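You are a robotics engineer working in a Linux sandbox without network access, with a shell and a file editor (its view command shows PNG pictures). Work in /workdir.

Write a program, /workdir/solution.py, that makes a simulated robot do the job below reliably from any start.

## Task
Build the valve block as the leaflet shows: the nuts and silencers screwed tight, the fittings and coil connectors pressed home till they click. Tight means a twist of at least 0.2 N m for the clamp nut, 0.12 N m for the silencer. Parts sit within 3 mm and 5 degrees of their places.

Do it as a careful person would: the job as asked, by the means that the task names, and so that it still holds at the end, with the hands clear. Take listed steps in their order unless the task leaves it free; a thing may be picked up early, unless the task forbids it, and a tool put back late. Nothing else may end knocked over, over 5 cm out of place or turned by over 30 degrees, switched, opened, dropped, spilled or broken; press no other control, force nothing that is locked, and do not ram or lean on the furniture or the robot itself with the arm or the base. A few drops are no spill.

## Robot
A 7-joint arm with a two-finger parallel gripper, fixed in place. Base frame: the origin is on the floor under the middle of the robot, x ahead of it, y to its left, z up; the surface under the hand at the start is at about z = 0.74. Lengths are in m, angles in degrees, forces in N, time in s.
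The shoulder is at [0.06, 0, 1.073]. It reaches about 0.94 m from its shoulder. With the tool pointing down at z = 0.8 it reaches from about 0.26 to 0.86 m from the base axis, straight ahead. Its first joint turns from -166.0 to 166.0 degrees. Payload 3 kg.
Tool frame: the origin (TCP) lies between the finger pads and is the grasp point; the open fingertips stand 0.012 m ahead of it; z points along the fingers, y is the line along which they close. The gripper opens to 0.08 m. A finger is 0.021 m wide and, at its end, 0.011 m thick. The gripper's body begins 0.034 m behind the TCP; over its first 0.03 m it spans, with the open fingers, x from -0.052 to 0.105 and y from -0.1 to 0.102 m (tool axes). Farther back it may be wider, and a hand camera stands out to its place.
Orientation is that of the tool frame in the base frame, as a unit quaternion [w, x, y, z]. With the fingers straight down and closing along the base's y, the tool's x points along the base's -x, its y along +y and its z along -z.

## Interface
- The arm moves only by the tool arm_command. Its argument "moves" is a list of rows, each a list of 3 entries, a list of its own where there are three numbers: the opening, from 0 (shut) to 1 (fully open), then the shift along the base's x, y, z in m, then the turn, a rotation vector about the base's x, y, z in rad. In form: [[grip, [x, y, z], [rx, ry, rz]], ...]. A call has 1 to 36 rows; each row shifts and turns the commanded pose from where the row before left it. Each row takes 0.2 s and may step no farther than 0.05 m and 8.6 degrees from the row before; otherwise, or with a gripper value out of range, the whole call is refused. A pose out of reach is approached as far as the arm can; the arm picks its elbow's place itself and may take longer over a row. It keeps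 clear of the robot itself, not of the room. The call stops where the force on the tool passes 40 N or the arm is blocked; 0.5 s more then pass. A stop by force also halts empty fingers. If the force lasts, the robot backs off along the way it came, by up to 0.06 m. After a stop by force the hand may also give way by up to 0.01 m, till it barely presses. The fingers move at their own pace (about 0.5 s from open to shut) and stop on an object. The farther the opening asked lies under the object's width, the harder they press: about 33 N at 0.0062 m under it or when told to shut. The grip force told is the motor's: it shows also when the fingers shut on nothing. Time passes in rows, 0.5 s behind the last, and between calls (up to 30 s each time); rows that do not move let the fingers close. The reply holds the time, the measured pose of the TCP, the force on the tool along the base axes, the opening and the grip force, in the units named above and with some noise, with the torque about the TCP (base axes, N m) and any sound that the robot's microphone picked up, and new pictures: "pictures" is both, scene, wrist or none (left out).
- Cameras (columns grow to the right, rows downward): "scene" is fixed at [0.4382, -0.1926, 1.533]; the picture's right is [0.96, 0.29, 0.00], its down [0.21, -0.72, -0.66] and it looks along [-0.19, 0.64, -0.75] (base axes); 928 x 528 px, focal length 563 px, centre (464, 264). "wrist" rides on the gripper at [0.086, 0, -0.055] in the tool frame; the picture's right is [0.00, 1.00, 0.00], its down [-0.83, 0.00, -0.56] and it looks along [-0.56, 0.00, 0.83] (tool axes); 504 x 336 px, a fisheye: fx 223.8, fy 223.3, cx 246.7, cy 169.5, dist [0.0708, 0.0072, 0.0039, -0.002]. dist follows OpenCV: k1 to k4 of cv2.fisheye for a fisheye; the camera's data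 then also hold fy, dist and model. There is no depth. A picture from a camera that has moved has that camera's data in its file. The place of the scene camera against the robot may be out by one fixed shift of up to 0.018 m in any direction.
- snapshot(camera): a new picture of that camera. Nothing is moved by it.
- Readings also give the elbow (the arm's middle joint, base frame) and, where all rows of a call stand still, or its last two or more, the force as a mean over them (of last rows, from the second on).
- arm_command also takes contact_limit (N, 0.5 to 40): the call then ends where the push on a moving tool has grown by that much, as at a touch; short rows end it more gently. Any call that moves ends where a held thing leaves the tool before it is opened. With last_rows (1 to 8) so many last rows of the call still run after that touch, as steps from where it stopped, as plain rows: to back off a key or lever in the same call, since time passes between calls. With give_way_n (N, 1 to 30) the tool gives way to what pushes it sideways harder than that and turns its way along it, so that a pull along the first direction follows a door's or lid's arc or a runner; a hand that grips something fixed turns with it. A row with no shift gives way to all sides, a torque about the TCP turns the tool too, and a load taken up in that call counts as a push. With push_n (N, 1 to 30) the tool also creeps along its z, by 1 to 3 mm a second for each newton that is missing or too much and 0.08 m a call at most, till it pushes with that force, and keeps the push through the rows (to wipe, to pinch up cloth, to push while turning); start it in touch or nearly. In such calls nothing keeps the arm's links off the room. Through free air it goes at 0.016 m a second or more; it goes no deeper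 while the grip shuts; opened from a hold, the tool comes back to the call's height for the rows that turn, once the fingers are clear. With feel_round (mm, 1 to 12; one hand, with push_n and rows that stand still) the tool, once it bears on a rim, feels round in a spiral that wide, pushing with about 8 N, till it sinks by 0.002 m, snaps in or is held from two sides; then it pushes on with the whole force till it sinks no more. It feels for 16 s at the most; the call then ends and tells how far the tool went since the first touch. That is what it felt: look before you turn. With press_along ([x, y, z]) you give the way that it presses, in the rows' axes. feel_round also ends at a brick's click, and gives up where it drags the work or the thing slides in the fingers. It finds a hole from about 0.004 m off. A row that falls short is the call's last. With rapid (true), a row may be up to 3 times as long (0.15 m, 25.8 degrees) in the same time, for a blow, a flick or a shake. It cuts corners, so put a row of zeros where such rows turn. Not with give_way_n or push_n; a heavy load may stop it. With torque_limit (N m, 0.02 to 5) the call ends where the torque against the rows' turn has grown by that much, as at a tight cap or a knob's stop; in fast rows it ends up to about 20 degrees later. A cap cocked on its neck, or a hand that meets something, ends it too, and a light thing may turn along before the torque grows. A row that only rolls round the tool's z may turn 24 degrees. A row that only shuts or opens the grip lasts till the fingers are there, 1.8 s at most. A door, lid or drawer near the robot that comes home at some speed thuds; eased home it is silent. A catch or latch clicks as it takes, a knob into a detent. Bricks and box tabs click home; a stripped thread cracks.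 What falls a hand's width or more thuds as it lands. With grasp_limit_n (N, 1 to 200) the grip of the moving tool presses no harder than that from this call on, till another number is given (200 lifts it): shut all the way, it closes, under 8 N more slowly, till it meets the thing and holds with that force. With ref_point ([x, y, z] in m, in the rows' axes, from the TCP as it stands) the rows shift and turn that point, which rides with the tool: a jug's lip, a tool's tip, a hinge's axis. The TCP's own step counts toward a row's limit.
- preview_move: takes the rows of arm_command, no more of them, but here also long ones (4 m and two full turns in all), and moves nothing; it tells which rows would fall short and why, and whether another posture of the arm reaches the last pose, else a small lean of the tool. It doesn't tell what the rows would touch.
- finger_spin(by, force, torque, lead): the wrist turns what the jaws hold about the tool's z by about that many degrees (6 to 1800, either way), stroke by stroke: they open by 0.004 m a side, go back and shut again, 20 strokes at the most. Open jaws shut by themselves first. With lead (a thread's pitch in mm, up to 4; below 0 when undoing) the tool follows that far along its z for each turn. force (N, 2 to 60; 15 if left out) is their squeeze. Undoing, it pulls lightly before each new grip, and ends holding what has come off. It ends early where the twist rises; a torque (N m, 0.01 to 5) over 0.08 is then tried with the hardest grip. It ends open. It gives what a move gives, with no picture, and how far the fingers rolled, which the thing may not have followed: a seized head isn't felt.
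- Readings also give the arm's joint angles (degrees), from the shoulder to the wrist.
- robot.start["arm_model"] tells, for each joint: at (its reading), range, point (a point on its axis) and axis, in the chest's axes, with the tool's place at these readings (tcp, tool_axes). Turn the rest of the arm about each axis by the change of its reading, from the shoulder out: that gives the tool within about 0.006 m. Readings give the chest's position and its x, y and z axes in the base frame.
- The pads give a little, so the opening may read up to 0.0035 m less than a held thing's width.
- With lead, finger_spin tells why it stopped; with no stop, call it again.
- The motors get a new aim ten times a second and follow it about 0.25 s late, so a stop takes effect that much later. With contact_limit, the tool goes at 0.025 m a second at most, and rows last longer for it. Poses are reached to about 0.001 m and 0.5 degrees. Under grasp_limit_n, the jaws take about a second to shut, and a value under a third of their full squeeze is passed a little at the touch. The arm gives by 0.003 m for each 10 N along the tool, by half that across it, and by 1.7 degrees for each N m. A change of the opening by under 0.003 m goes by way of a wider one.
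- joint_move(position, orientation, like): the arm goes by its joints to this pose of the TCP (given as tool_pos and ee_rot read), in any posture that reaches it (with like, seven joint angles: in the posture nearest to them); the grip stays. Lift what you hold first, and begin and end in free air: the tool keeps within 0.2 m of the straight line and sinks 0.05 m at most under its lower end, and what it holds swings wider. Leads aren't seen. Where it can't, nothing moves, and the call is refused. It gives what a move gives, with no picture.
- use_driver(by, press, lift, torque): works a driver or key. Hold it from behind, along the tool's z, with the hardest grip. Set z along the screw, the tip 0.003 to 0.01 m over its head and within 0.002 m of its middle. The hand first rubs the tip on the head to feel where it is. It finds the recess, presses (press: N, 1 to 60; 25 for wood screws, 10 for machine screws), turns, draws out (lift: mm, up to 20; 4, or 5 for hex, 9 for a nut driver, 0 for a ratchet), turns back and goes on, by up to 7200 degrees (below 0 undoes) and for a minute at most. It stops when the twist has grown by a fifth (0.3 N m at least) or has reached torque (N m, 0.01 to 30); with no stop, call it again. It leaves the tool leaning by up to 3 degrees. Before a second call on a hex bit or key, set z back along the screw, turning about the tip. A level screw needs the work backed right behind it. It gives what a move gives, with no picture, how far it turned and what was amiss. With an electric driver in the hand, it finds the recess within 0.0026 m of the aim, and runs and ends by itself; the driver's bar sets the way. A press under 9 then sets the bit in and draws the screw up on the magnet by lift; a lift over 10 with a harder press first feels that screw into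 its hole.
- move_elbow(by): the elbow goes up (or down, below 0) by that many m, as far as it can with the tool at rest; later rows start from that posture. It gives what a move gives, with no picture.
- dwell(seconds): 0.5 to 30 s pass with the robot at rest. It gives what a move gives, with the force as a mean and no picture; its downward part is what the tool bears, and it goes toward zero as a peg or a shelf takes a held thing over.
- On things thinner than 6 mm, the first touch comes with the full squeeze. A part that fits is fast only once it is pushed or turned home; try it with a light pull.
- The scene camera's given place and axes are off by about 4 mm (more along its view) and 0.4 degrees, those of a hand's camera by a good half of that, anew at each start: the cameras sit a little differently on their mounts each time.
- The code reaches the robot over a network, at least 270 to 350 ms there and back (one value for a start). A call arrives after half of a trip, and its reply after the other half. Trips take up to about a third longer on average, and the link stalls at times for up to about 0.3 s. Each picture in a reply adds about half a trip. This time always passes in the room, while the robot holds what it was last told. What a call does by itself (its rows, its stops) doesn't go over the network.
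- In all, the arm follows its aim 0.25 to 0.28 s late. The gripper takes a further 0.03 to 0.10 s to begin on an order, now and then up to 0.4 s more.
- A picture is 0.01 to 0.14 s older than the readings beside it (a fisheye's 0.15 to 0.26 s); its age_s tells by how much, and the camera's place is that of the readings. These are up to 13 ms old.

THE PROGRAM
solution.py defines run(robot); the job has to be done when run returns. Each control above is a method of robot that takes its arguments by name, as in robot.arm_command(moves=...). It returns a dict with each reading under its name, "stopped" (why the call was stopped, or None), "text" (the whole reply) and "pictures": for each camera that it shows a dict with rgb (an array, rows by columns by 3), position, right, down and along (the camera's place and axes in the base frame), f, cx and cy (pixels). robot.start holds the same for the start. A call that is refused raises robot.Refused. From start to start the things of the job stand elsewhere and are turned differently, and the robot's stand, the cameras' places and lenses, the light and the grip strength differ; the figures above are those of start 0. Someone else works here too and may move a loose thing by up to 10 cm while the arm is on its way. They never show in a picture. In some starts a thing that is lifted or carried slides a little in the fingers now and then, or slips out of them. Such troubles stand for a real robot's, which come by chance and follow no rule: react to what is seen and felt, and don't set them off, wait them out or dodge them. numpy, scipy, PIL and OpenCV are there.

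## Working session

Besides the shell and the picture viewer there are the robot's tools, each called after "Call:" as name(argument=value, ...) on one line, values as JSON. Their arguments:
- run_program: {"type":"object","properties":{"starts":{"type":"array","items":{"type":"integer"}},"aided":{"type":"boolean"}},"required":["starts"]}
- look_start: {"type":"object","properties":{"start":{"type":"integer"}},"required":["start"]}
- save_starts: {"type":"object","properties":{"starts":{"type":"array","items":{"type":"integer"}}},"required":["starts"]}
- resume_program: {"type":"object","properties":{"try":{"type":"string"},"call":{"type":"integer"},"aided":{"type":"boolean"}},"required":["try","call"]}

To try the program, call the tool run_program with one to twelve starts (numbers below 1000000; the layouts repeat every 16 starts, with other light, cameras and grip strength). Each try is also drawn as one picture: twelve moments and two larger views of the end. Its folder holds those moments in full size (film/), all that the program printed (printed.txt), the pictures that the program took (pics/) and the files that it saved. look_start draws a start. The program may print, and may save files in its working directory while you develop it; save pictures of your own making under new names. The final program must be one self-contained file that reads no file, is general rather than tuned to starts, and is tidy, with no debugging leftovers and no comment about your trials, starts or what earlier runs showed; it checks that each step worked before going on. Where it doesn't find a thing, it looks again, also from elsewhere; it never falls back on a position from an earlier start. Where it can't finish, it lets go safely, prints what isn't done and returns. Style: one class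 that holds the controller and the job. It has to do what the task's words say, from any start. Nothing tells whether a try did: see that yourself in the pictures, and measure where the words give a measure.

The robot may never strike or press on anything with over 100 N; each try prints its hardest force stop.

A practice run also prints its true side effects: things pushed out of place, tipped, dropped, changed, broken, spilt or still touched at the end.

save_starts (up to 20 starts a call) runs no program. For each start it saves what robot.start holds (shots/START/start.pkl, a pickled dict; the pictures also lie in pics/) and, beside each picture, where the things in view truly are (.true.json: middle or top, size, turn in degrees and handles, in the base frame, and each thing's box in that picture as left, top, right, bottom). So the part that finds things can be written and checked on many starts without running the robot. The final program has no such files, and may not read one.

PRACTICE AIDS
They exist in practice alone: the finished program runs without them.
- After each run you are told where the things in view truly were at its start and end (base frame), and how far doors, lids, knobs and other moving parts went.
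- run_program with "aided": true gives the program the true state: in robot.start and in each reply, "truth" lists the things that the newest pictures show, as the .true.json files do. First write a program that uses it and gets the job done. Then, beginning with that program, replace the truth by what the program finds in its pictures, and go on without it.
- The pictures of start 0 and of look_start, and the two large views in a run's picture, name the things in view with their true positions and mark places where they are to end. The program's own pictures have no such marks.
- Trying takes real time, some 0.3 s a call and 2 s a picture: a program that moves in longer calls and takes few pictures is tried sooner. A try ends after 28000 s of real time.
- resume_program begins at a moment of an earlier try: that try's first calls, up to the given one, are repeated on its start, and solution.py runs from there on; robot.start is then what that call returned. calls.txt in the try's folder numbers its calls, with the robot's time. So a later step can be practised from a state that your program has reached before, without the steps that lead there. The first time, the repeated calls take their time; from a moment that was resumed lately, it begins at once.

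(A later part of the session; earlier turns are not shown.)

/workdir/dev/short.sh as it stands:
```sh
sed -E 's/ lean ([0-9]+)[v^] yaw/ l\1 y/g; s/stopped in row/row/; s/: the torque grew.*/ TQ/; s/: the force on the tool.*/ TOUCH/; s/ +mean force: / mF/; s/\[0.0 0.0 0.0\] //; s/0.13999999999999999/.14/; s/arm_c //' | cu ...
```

```bash
cd /workdir; sed -n 3380,3452p runs/018_start2/log.txt | sh dev/short.sh 140; grep -n ">screw\|>move\|MISHAP" runs/018_start4/log.txt | cut -c1-150 | head -60
```

```text
  #2228 3054s dwell  secon=0.5 -> [-97.4 7.4 83.0] l0 y 44.3 F[0.4 0.3 0.8] Tz0.13 w25.9 g42 mF[-0.03, 0.24, 0.38]
  #2229 3055s dwell  secon=0.5 -> [-97.4 7.4 83.0] l0 y 44.3 F[-1.1 1.4 0.0] Tz-0.05 w25.9 g43 mF[-0.16, -0.09, 0.67]
  #2230 3056s dwell  secon=0.5 -> [-97.4 7.4 83.0] l0 y 44.3 F[-0.1 -1.8 1.6] Tz0.01 w25.9 g42 mF[-0.02, 0.05, 0.61]
  #2231 3058s dwell  secon=0.5 -> [-97.4 7.4 83.0] l0 y 44.3 F[1.2 0.9 -0.3] Tz0.07 w25.9 g42 mF[-0.16, -0.07, 0.38]
  #2232 3059s dwell  secon=0.5 -> [-97.4 7.4 83.0] l0 y 44.3 F[0.5 -0.4 -0.6] Tz0.17 w25.9 g42 mF[-0.17, 0.24, 0.68]
 <twist 0.066 cpu 0.0
 #2233 3061s 5x r12 g0  -> [-98.3 7.3 83.1] l0 y 33.3 F[0.4 -0.1 0.5] Tz0.55 w26.9 g42  
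 >twist
  #2234 3062s dwell  secon=0.5 -> [-98.3 7.3 83.1] l0 y 32.9 F[1.0 1.3 0.3] Tz0.31 w26.9 g42 mF[-0.38, 0.14, 0.8]
  #2235 3063s dwell  secon=0.5 -> [-98.3 7.3 83.1] l0 y 32.6 F[-0.9 -0.6 1.0] Tz0.21 w26.9 g42 mF[-0.5, 0.29, 0.91]
  #2236 3065s dwell  secon=0.5 -> [-98.3 7.4 83.1] l0 y 32.5 F[-0.6 -2.3 1.9] Tz0.15 w26.9 g42 mF[-0.14, 0.57, 1.28]
  #2237 3066s dwell  secon=0.5 -> [-98.3 7.4 83.1] l0 y 32.5 F[-1.1 1.1 0.0] Tz0.01 w26.9 g42 mF[-0.28, 0.61, 0.79]
  #2238 3067s dwell  secon=0.5 -> [-98.3 7.4 83.1] l0 y 32.5 F[0.9 2.2 0.2] Tz0.09 w26.9 g42 mF[-0.13, 0.8, 0.63]
 <twist 0.154 cpu 0.0
 #2239 3068s 2x r3 g0  -> [-98.0 7.7 83.0] l0 y 30.0 F[-1.3 2.7 0.8] Tz0.46 w26.9 g43  
 >twist
  #2240 3070s dwell  secon=0.5 -> [-98.0 7.7 83.0] l0 y 29.6 F[-0.9 2.1 1.3] Tz0.42 w26.9 g41 mF[-2.11, 2.77, 0.28]
  #2241 3071s dwell  secon=0.5 -> [-97.9 7.8 83.0] l0 y 29.4 F[-3.0 2.6 0.2] Tz0.06 w26.9 g42 mF[-1.78, 3.05, 0.39]
  #2242 3072s dwell  secon=0.5 -> [-97.9 7.8 83.0] l0 y 29.3 F[-1.9 3.6 0.4] Tz0.11 w26.9 g42 mF[-2.42, 3.32, 0.71]
  #2243 3074s dwell  secon=0.5 -> [-97.9 7.8 83.0] l0 y 29.2 F[-2.3 2.8 -0.1] Tz0.12 w26.9 g42 mF[-2.3, 3.35, 0.48]
  #2244 3075s dwell  secon=0.5 -> [-97.9 7.8 83.0] l0 y 29.2 F[-1.0 4.7 0.0] Tz0.03 w26.9 g42 mF[-2.05, 3.4, 0.49]
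 <twist 0.148 cpu 0.0
 #2245 3076s 1x r0 g34  -> [-97.8 7.7 83.0] l0 y 29.2 F[-0.2 0.1 0.7] Tz-0.01 w33.6 g0 mF[-0.66, 0.82, 0.04]
 #2246 3079s 11x [2.8 0.8 2.5] r240 g34  -> [-96.3 10.1 84.9] l0 y -90.5 F[0.4 -0.2 -0.8] Tz-0.01 w33.6 g0  
 #2247 3080s 1x r0 g0  -> [-95.6 10.2 84.9] l0 y -91.1 F[0.8 -0.6 0.5] Tz0.22 w26.8 g42 mF[0.57, -0.6, 0.09]
 #2248 3081s 15x r240 g0 push_=3 torqu=.14 -> [-95.6 10.4 84.8] l0 y -92.1 F[-0.9 -0.2 0.4] Tz-0.22 w26.8 g42 STOP row 2 TQ
 >twist
  #2249 3083s dwell  secon=0.5 -> [-95.6 10.4 84.8] l0 y -91.8 F[0.2 -0.2 0.5] Tz-0.06 w26.8 g42 mF[0.37, 0.26, -0.15]
  #2250 3084s dwell  secon=0.5 -> [-95.6 10.4 84.8] l0 y -91.6 F[-1.4 0.7 0.0] Tz-0.10 w26.8 g42 mF[0.02, 0.3, -0.1]
  #2251 3085s dwell  secon=0.5 -> [-95.6 10.4 84.8] l0 y -91.7 F[0.4 1.6 -0.1] Tz-0.25 w26.8 g42 mF[0.22, 0.37, 0.14]
  #2252 3086s dwell  secon=0.5 -> [-95.6 10.4 84.8] l0 y -91.7 F[-0.6 -0.8 0.8] Tz-0.21 w26.8 g42 mF[0.36, 0.14, 0.14]
  #2253 3088s dwell  secon=0.5 -> [-95.6 10.4 84.8] l0 y -91.5 F[-0.8 -0.5 1.6] Tz-0.26 w26.8 g42 mF[0.33, 0.09, -0.27]
 <twist -0.176 cpu 0.0
 #2254 3089s 15x r239 g0 push_=3 torqu=.14 -> [-95.5 10.4 84.7] l0 y -93.6 F[-0.9 -0.3 0.3] Tz-0.26 w26.3 g43 STOP row 2 TQ
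 >twist
  #2255 3090s dwell  secon=0.5 -> [-95.5 10.4 84.7] l0 y -93.4 F[1.2 -0.7 -0.2] Tz0.09 w26.3 g42 mF[1.09, -0.55, 0.36]
  #2256 3091s dwell  secon=0.5 -> [-95.5 10.4 84.7] l0 y -93.3 F[0.5 -1.0 -0.3] Tz-0.15 w26.3 g42 mF[0.76, -1.2, 0.36]
  #2257 3093s dwell  secon=0.5 -> [-95.5 10.4 84.7] l0 y -93.3 F[1.8 -0.4 -0.4] Tz0.19 w26.3 g42 mF[0.75, -1.17, 0.27]
  #2258 3094s dwell  secon=0.5 -> [-95.5 10.4 84.7] l0 y -93.3 F[-1.0 -1.0 -1.0] Tz-0.10 w26.3 g42 mF[0.95, -0.99, 0.16]
  #2259 3095s dwell  secon=0.5 -> [-95.5 10.4 84.7] l0 y -93.3 F[1.9 -0.8 0.0] Tz0.07 w26.3 g42 mF[0.73, -0.79, 0.11]
 <twist 0.020 cpu 0.0
 #2260 3096s 15x r238 g0 push_=3 torqu=.14 -> [-95.4 10.5 84.6] l0 y -97.7 F[0.9 -0.9 -0.7] Tz-0.16 w26.2 g42 STOP row 2 TQ
 >twist
  #2261 3098s dwell  secon=0.5 -> [-95.4 10.5 84.6] l0 y -97.3 F[0.9 0.7 -0.6] Tz0.14 w26.2 g42 mF[0.0, 0.29, 0.25]
  #2262 3099s dwell  secon=0.5 -> [-95.4 10.5 84.6] l0 y -97.1 F[-0.3 -0.5 0.2] Tz0.11 w26.2 g42 mF[-0.22, 0.37, 0.06]
  #2263 3100s dwell  secon=0.5 -> [-95.4 10.5 84.6] l0 y -97.1 F[0.8 0.3 -1.0] Tz0.04 w26.2 g42 mF[-0.17, 0.33, 0.18]
  #2264 3102s dwell  secon=0.5 -> [-95.4 10.5 84.6] l0 y -97.1 F[-1.3 0.4 0.0] Tz-0.25 w26.2 g42 mF[-0.49, 0.22, -0.05]
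  #2265 3103s dwell  secon=0.5 -> [-95.4 10.5 84.6] l0 y -97.1 F[0.0 -1.1 0.5] Tz-0.27 w26.2 g42 mF[-0.01, 0.11, 0.09]
 <twist -0.046 cpu 0.0
 #2266 3104s 15x r234 g0 push_=3 torqu=.14 -> [-95.3 10.7 84.5] l0 y -99.3 F[-3.1 -0.7 4.4] Tz-0.38 w26.3 g42 STOP row 2 TQ
 >twist
  #2267 3105s dwell  secon=0.5 -> [-95.3 10.7 84.5] l0 y -99.1 F[1.0 0.6 -0.2] Tz0.02 w26.2 g42 mF[-0.57, 0.77, 0.26]
  #2268 3106s dwell  secon=0.5 -> [-95.3 10.7 84.5] l0 y -99.0 F[-0.2 0.2 -0.1] Tz-0.01 w26.2 g42 mF[-0.55, 0.56, -0.01]
  #2269 3108s dwell  secon=0.5 -> [-95.3 10.7 84.5] l0 y -99.0 F[-0.7 1.8 0.8] Tz0.19 w26.2 g42 mF[-0.25, 0.82, -0.05]
  #2270 3109s dwell  secon=0.5 -> [-95.3 10.7 84.5] l0 y -99.0 F[-0.3 1.8 0.4] Tz0.19 w26.2 g42 mF[-0.81, 0.77, 0.08]
  #2271 3110s dwell  secon=0.5 -> [-95.4 10.6 84.5] l0 y -99.0 F[0.0 0.3 0.5] Tz0.11 w26.2 g42 mF[-0.48, 0.27, 0.56]
 <twist 0.100 cpu 0.0
 #2272 3112s 5x r12 g0  -> [-94.8 11.9 84.7] l0 y -109.9 F[4.8 -2.0 0.2] Tz0.63 w26.5 g42  
 >twist
  #2273 3114s dwell  secon=0.5 -> [-94.8 11.9 84.7] l0 y -110.5 F[3.8 -2.4 -0.6] Tz0.42 w26.5 g42 mF[3.08, -2.79, 0.65]
  #2274 3115s dwell  secon=0.5 -> [-94.8 11.9 84.7] l0 y -110.6 F[4.0 -1.2 -0.4] Tz0.35 w26.5 g42 mF[3.16, -2.82, 0.75]
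  #2275 3116s dwell  secon=0.5 -> [-94.7 11.8 84.7] l0 y -110.6 F[2.6 -4.1 1.3] Tz0.24 w26.5 g42 mF[3.11, -2.83, 0.76]
  #2276 3117s dwell  secon=0.5 -> [-94.7 11.8 84.7] l0 y -110.7 F[4.3 -3.1 -0.5] Tz0.25 w26.5 g42 mF[3.14, -2.75, 0.91]
  #2277 3119s dwell  secon=0.5 -> [-94.7 11.8 84.7] l0 y -110.7 F[3.5 -0.7 0.6] Tz0.25 w26.5 g42 mF[3.05, -3.08, 1.26]
 <twist 0.302 cpu 0.0
 >let_go
  #2278 3121s 1x r0 g34  -> [-94.8 11.7 84.7] l0 y -110.6 F[-0.6 1.1 -0.4] Tz0.00 w33.3 g0 mF[0.04, -0.08, 0.02]
  #2279 3122s 5x [0.0 0.0 25.0] r0 g34  -> [-96.6 10.6 109.6] l0 y -110.6 F[0.1 0.0 0.5] Tz-0.02 w33.3 g0  
>choose
 >plan nut [124.9 -103.8 0.1] l0 y -205.4
 <plan plan nut cost 7.2 seats True w27/43 at [123.9 -102.5 17.5] l10 y -235.4 cpu 1.4
<choose plan nut cost 7.2 seats True w27/43 at [123.9 -102.5 17.5] l10 y -235.4 cpu 1.4
>move plan nut cost 7.2 seats True w27/43 at [123.9 -102.5 17.5] l10 y -235.4
80:>move plan silencer cost 0.6 seats True w24/40 at [266.8 224.7 26.0] lean 0v yaw -237.9
131:>screw seat silencer 121
351:>move plan silencer cost 0.7 seats True w24/40 at [227.3 131.7 26.0] lean 0v yaw -266.1
403:>screw seat silencer -121
498:>move plan fitting cost 0.6 seats True w14/30 at [87.8 216.0 26.5] lean 0v yaw -223.0
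556:>move plan fitting cost 0.7 seats True w14/30 at [302.4 123.8 26.5] lean 0v yaw -261.2
612:>move plan fitting cost 0.8 seats True w14/30 at [119.1 88.1 26.5] lean 0v yaw -255.7
674:>move plan red valve cost 0.4 seats True w21/37 at [-253.4 209.3 40.6] lean 0v yaw -112.4
734:>move plan green valve cost 0.6 seats True w21/37 at [-239.4 27.1 40.6] lean 0v yaw -208.3
793:>move plan blanking block cost 1.8 seats True w56/72 at [-270.3 116.0 22.1] lean 0v yaw -134.9
849:>move plan blue valve cost 17.6 seats False w22/38 at [-252.6 282.0 23.1] lean 0v yaw 69.8
891:>move plan blue valve cost 0.2 seats True w21/37 at [-250.2 93.7 40.6] lean 0v yaw -180.1
948:>move plan clamp bar cost 22.6 seats False w16/32 at [-81.5 135.2 29.4] lean 6v yaw -192.1
971:  MISHAP the clamp bar is not where it was
1021:>move plan clamp bar cost 34.1 seats False w16/32 at [-57.2 119.4 30.8] lean 35v yaw -190.5
1067:>move plan clamp bar cost 4.2 seats True w16/32 at [-214.4 115.4 16.6] lean 0v yaw -120.1
1121:   MISHAP stopped in row 5: it sank and bears again, or is held from two sides; the commanded pose is now the measured one
1171: MISHAP the clamp bar slipped out of the fingers
1242:>move plan clamp bar cost 11.5 seats True w16/25 at [-87.8 -35.6 47.7] lean 0v yaw -227.3
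1266:  MISHAP the hand met something
1316:>move plan clamp bar cost 11.5 seats True w16/25 at [-88.0 -35.4 47.5] lean 0v yaw -227.3
1340:  MISHAP the hand met something
1390:>move plan clamp bar cost 11.5 seats True w16/25 at [-88.3 -35.5 47.2] lean 0v yaw -227.3
1414:  MISHAP the hand met something
1464:>move plan clamp bar cost 11.5 seats True w16/25 at [-88.1 -35.7 47.7] lean 0v yaw -227.3
1488:  MISHAP the hand met something
1559:>move plan clamp bar cost 11.5 seats True w16/25 at [-87.9 -35.6 47.8] lean 0v yaw -227.2
1583:  MISHAP the hand met something
1633:>move plan clamp bar cost 11.5 seats True w16/25 at [-88.1 -35.6 47.6] lean 0v yaw -227.2
1657:  MISHAP the hand met something
1707:>move plan clamp bar cost 11.5 seats True w16/25 at [-88.1 -35.8 47.1] lean 0v yaw -227.3
1731:  MISHAP the hand met something
1781:>move plan clamp bar cost 11.5 seats True w16/25 at [-87.9 -35.6 48.1] lean 0v yaw -227.2
1805:  MISHAP the hand met something
```

```bash
cd /workdir; for r in 006_start1 008_start17 009_start17 010_start17 014_start47; do echo == $r; grep -n "finger_spin" runs/$r/calls.txt | cut -c1-200 | head -8; grep -i -A3 "spin\|rolled" runs/$r/printed.txt | cut -c1-330 | head -24; done
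```

```text
== 006_start1
28:28 30.6 s finger_spin
29:29 33.0 s finger_spin
30:30 35.3 s finger_spin
## finger_spin {'by': 1080, 'lead': 1.0, 'torque': 0.16} | t: 30.6 | tool_pos: [0.1092, 0.2937, 0.9271] | force: [-0.1, -0.2, 0.3] | mean force: [-0.04, 0.34, -0.17] | torque: [0.03, -0.02, -0.02] | width: 0.0 | grasp_force: 17.6 | fingers rolled: 0.0 | strokes: 0 | stopped: the jaws are shut, and hold nothing
{'stopped': 'the jaws are shut, and hold nothing', 't': 30.6, 'tool_pos': [0.1092, 0.2937, 0.9271], 'ee_rot': [0.07, 0.093, 0.992, -0.05], 'force': [-0.1, -0.2, 0.3], 'mean force': [-0.04, 0.34, -0.17], 'torque': [0.03, -0.02, -0.02], 'width': 0.0, 'grasp_force': 17.6, 'joint angles': [-20.6, 99.0, 104.4, 161.0, -79.0, 113.0, -2
## finger_spin {'by': 1080, 'lead': 1.0, 'torque': 0.16} | t: 33.0 | tool_pos: [0.1092, 0.2938, 0.9271] | force: [-0.3, 0.2, -0.1] | mean force: [0.02, 0.02, -0.1] | torque: [-0.02, 0.05, -0.02] | width: 0.0 | grasp_force: 17.6 | fingers rolled: 0.0 | strokes: 0 | stopped: the jaws are shut, and hold nothing
{'stopped': 'the jaws are shut, and hold nothing', 't': 33.0, 'tool_pos': [0.1092, 0.2938, 0.9271], 'ee_rot': [0.07, 0.093, 0.992, -0.05], 'force': [-0.3, 0.2, -0.1], 'mean force': [0.02, 0.02, -0.1], 'torque': [-0.02, 0.05, -0.02], 'width': 0.0, 'grasp_force': 17.6, 'joint angles': [-20.6, 99.0, 104.4, 161.0, -79.0, 113.0, -208
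## finger_spin {'by': 1080, 'lead': 1.0, 'torque': 0.16} | t: 35.3 | tool_pos: [0.1092, 0.2938, 0.9271] | force: [0.4, -0.4, -0.5] | mean force: [-0.03, -0.08, 0.03] | torque: [0.0, 0.01, -0.02] | width: 0.0 | grasp_force: 17.4 | fingers rolled: 0.0 | strokes: 0 | stopped: the jaws are shut, and hold nothing
{'stopped': 'the jaws are shut, and hold nothing', 't': 35.3, 'tool_pos': [0.1092, 0.2938, 0.9271], 'ee_rot': [0.07, 0.093, 0.992, -0.05], 'force': [0.4, -0.4, -0.5], 'mean force': [-0.03, -0.08, 0.03], 'torque': [0.0, 0.01, -0.02], 'width': 0.0, 'grasp_force': 17.4, 'joint angles': [-20.6, 99.0, 104.4, 161.0, -79.0, 113.0, -208
[{'name': 'silencer', 'centre': [0.589, 0.135, 0.752], 'size': [0.025, 0.025, 0.047], 'yaw': 41.0, 'tilt': 91, 'foot_top_z': [0.735, 0.77]}, {'name': 'silencer', 'centre': [0.619, 0.257, 0.763], 'size': [0.025, 0.025, 0.047], 'yaw': 42.0, 'tilt': 0, 'foot_top_z': [0.74, 0.787]}]
SHORT ['chest axes: [[1.0, 0.0, 0.0], [0.0, 1.0, 0.0], [0.0, 0.0, 1.0]]', 'stops so far: 1, the hardest at 40 N'] [0.     0.     0.0571]
SHORT ['chest axes: [[1.0, 0.0, 0.0], [0.0, 1.0, 0.0], [0.0, 0.0, 1.0]]', 'stops so far: 1, the hardest at 40 N'] [-0.3588  0.2057  0.0571]
== 008_start17
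26:26 103.4 s finger_spin
27:27 115.3 s finger_spin
## finger_spin {'by': 1080, 'lead': 1.0, 'torque': 0.16} | t: 103.4 | tool_pos: [0.4008, 0.2503, 0.7938] | force: [0.3, 0.0, -0.2] | mean force: [-0.27, 0.34, 0.11] | torque: [-0.02, 0.02, 0.05] | width: 0.0376 | grasp_force: 0.1 | fingers rolled: 744.0 | strokes: 8
{'stopped': None, 't': 103.4, 'tool_pos': [0.4008, 0.2503, 0.7938], 'ee_rot': [0.003, -0.125, 0.992, 0.005], 'force': [0.3, 0.0, -0.2], 'mean force': [-0.27, 0.34, 0.11], 'torque': [-0.02, 0.02, 0.05], 'width': 0.0376, 'grasp_force': 0.1, 'joint angles': [35.3, 15.7, 0.9, 151.1, 0.2, 12.6, 21.6], 'elbow': [0.1949, 0.0954, 1.3552
## finger_spin {'by': 1080, 'lead': 1.0, 'torque': 0.16} | t: 115.3 | tool_pos: [0.4019, 0.2503, 0.7945] | force: [1.3, -0.2, 2.1] | mean force: [-0.4, -0.29, 1.68] | torque: [0.12, -0.02, 0.01] | width: 0.0376 | grasp_force: 0.0 | fingers rolled: 2.0 | strokes: 2 | stopped: the twist at the wrist rose to the torque asked for
{'stopped': 'the twist at the wrist rose to the torque asked for', 't': 115.3, 'tool_pos': [0.4019, 0.2503, 0.7945], 'ee_rot': [0.005, -0.072, 0.997, 0.008], 'force': [1.3, -0.2, 2.1], 'mean force': [-0.4, -0.29, 1.68], 'torque': [0.12, -0.02, 0.01], 'width': 0.0376, 'grasp_force': 0.0, 'joint angles': [36.1, 15.6, 0.3, 151.2, 1
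[{'name': 'silencer', 'centre': [0.589, 0.135, 0.752], 'size': [0.025, 0.025, 0.047], 'yaw': 41.0, 'tilt': 91, 'foot_top_z': [0.735, 0.77]}, {'name': 'silencer', 'centre': [0.401, 0.25, 0.788], 'size': [0.025, 0.025, 0.047], 'yaw': -5.0, 'tilt': 0, 'foot_top_z': [0.764, 0.811]}]
## arm_command {} | t: 127.1 | tool_pos: [0.4671, 0.0888, 0.7662] | force: [-0.1, 0.2, -0.5] | mean force: [0.3, 0.26, 0.16] | torque: [0.0, 0.01, 0.03] | width: 0.0125 | grasp_force: 29.0
## arm_command {'contact_limit': 4} | t: 135.9 | tool_pos: [0.349, 0.295, 0.7872] | force: [1.1, -0.2, -1.8] | torque: [-0.03, 0.0, 0.0] | width: 0.0125 | grasp_force: 29.2 | heard: snap | stopped in row 8: TOUCH
== 009_start17
26:26 113.8 s finger_spin
27:27 125.6 s finger_spin
== 010_start17
26:26 113.8 s finger_spin
27:27 125.6 s finger_spin
== 014_start47
52:52 147.6 s finger_spin
54:54 209.3 s finger_spin
56:56 236.8 s finger_spin
58:58 268.7 s finger_spin
## finger_spin {'by': 1800, 'lead': 1.0, 'torque': 0.25} t: 147.6 | tool_pos: [0.346, 0.4321, 0.8264] | force: [0.5, -0.8, 0.4] | mean force: [0.27, -0.14, -0.02] | torque: [-0.01, -0.01, -0.01] | width: 0.0418 | grasp_force: 0.0 | fingers rolled: 1140.0 | strokes: 7
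    clamp nut [([0.346, 0.432, 0.818], 113.0, 0)]
## finger_spin {'by': 1800, 'lead': 1.0, 'torque': 0.25} t: 209.3 | tool_pos: [0.3454, 0.4317, 0.8236] | force: [0.8, -0.7, -0.1] | mean force: [-0.19, -0.49, -0.06] | torque: [0.0, 0.0, -0.02] | width: 0.0415 | grasp_force: 0.0 | fingers rolled: 900.0 | strokes: 6
    clamp nut [([0.345, 0.432, 0.815], -71.0, 0)]
## finger_spin {'by': 1800, 'lead': 1.0, 'torque': 0.25} t: 236.8 | tool_pos: [0.3453, 0.4314, 0.824] | force: [-0.5, 0.6, -0.3] | mean force: [-0.06, 0.19, 0.02] | torque: [0.02, 0.01, 0.01] | width: 0.0412 | grasp_force: 0.0 | fingers rolled: 159.0 | strokes: 3 | stopped: the twist at the wrist rose to the torque asked for
    clamp nut [([0.345, 0.432, 0.815], 167.0, 0)]
## finger_spin {'by': 1800, 'lead': 1.0, 'torque': 0.25} t: 268.7 | tool_pos: [0.3454, 0.432, 0.824] | force: [0.5, 0.4, -0.1] | mean force: [0.07, -0.15, 0.15] | torque: [-0.03, 0.02, -0.02] | width: 0.0417 | grasp_force: 0.1 | fingers rolled: 62.0 | strokes: 4 | stopped: the twist at the wrist rose to the torque asked for
    clamp nut [([0.345, 0.432, 0.815], 165.0, 0)]
```

```bash
cd /workdir; sed -n 225,351p runs/018_start4/log.txt | grep -v ">twist" | sh dev/short.sh 130 | awk '/dwell/{for(i=1;i<=NF;i++) if($i ~ /^Tz/) printf "%s ", $i; next} {print}'; for r in runs/*; do echo -n "$(basename $r) "; grep -oh "grasp_force: [0-9.]*\| g[0-9][0-9] " $r/printed.txt $r/log.txt 2>/dev/null | grep -o "[0-9.]*" | sort -n | tail -1; echo; done | grep " [0-9]" | tr '\n' ';'
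```

```text
Tz-0.05 Tz0.02 Tz-0.04  <twist -0.032 cpu 0.0
 #126 218s 3x r44 g0 push_=3 torqu=0.092 -> [121.8 -29.1 52.1] l0 y -254.8 F[-0.4 0.4 0.9] Tz0.15 w23.6 g20 STOP row 2 TQ
Tz0.16 Tz0.13 Tz0.16 Tz0.14 Tz0.13  <twist 0.144 cpu 0.0
 #132 226s 2x r4 g0  -> [121.8 -29.1 52.1] l0 y -258.9 F[-0.9 -0.1 0.1] Tz0.16 w23.5 g20  
Tz0.15 Tz0.09 Tz0.10 Tz0.15 Tz0.08  <twist 0.114 cpu 0.0
 #138 233s 3x r6 g0  -> [121.8 -28.8 51.9] l0 y -265.0 F[0.1 0.8 0.1] Tz0.19 w23.6 g20  
Tz0.16 Tz0.14 Tz0.14 Tz0.11 Tz0.12  <twist 0.134 cpu 0.0
 #144 241s 2x r4 g0  -> [121.8 -29.0 51.9] l0 y -269.2 F[-0.4 0.3 -0.3] Tz0.16 w23.4 g20  
Tz0.09 Tz0.12 Tz0.14 Tz0.09 Tz0.12  <twist 0.112 cpu 0.0
 #150 250s 3x r6 g0  -> [121.9 -29.3 52.0] l0 y 84.3 F[0.5 -3.2 1.0] Tz0.00 w23.4 g20  
Tz-0.01 Tz0.01 Tz-0.03 Tz-0.03 Tz-0.03  <twist -0.018 cpu 0.0
 #156 257s 2x r22 g0 push_=3 torqu=0.092 -> [121.9 -29.1 52.3] l0 y 81.4 F[-0.5 -0.8 -0.6] Tz-0.01 w23.3 g19 STOP row 2 TQ
Tz0.12 Tz0.12 Tz0.07 Tz0.09 Tz0.06  <twist 0.092 cpu 0.0
 #162 266s 3x r8 g0  -> [122.1 -29.1 52.2] l0 y 72.9 F[0.0 -0.8 3.0] Tz0.09 w23.4 g19  
Tz0.11 Tz0.07 Tz0.11 Tz0.12 Tz0.13  <twist 0.108 cpu 0.0
 #168 274s 3x r7 g0  -> [122.1 -29.3 52.1] l0 y 66.6 F[-1.0 -0.4 3.8] Tz0.11 w23.6 g20  
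Tz0.13 Tz0.08 Tz0.10 Tz0.07 Tz0.06  <twist 0.088 cpu 0.0
 #174 282s 2x r4 g0  -> [122.0 -29.3 52.0] l1 y 62.4 F[1.7 0.3 1.8] Tz0.07 w23.3 g20  
Tz0.04 Tz0.05 Tz-0.02 Tz0.04 Tz-0.01  <twist 0.020 cpu 0.0
 #180 289s 1x r0 g31  -> [122.0 -29.6 52.1] l0 y 62.3 F[0.7 0.0 2.9] Tz0.02 w31.6 g0 mF[0.44, 0.09, 3.17]
 #181 291s 6x [-0.6 0.2 0.7] r124 g31  -> [122.2 -30.1 52.1] l1 y -173.5 F[0.1 0.4 -0.1] Tz0.00 w31.6 g0  
 #182 293s 1x r0 g0  -> [122.1 -30.0 52.1] l1 y -173.9 F[-0.3 0.9 0.0] Tz0.00 w23.2 g20 mF[0.24, 0.03, 0.05]
 #183 294s 8x r124 g0 push_=3 torqu=0.092 -> [122.3 -30.0 52.0] l1 y -175.5 F[1.5 -0.7 0.7] Tz0.06 w23.8 g20 STOP row 2 TQ
Tz-0.03 Tz0.01 Tz0.00 Tz0.04 Tz0.02  <twist 0.008 cpu 0.0
 #189 301s 8x r122 g0 push_=3 torqu=0.092 -> [121.6 -29.9 51.8] l1 y -176.5 F[-1.3 0.9 -0.2] Tz-0.02 w23.6 g20 STOP row 2 TQ
Tz0.08 Tz-0.01 Tz0.06 Tz0.02 Tz0.06  <twist 0.042 cpu 0.0
 #195 309s 8x r121 g0 push_=3 torqu=0.092 -> [122.3 -30.0 51.8] l0 y -181.1 F[0.0 0.0 1.6] Tz0.02 w23.7 g20 STOP row 2 TQ
Tz0.02 Tz0.02 Tz0.00 Tz0.01 Tz-0.03  <twist 0.004 cpu 0.0
 #201 316s 8x r116 g0 push_=3 torqu=0.092 -> [121.8 -29.9 51.7] l0 y -183.2 F[-0.4 0.6 0.2] Tz0.05 w23.8 g20 STOP row 2 TQ
Tz0.10 Tz0.10 Tz0.08 Tz0.02 Tz0.01  <twist 0.062 cpu 0.0
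 #207 325s 4x r11 g0  -> [121.6 -29.8 51.7] l0 y -194.2 F[-0.6 0.3 0.9] Tz0.20 w23.7 g20  
Tz0.21 Tz0.21 Tz0.21 Tz0.19 Tz0.17  <twist 0.198 cpu 0.0
 >let_go
  #213 333s 1x r0 g31  -> [121.6 -29.8 51.7] l0 y -194.6 F[0.7 -0.6 -1.1] Tz0.01 w31.4 g0 mF[0.08, -0.13, 0.19]
  #214 334s 5x [0.0 0.0 25.0] r0 g31  -> [122.1 -29.7 76.5] l0 y -194.8 F[0.8 0.2 0.2] Tz0.00 w31.4 g0  
>choose
 >plan silencer [227.3 131.7 -0.0] l0 y 33.9
 <plan plan silencer cost 0.7 seats True w24/40 at [227.3 131.7 26.0] l0 y -266.1 cpu 0.3
<choose plan silencer cost 0.7 seats True w24/40 at [227.3 131.7 26.0] l0 y -266.1 cpu 0.3
>move plan silencer cost 0.7 seats True w24/40 at [227.3 131.7 26.0] l0 y -266.1
004_start0 0.2;005_start0 0.1;006_start1 18.8;008_start17 29.2;009_start17 29.6;010_start17 29.1;011_start15 28.6;013_start15 28.7;013_start31 25.4;014_start15 28.6;014_start47 23.5;014_start63 38.4;014_start79 35.2;014_start95 23.9;015_start15 28.1;015_start63 38.5;015_start79 34.8;015_start95 23.6;016_start1 0.2;016_start3 0.2;018_start0 80;018_start2 80;018_start4 80;019_start2 80;
```

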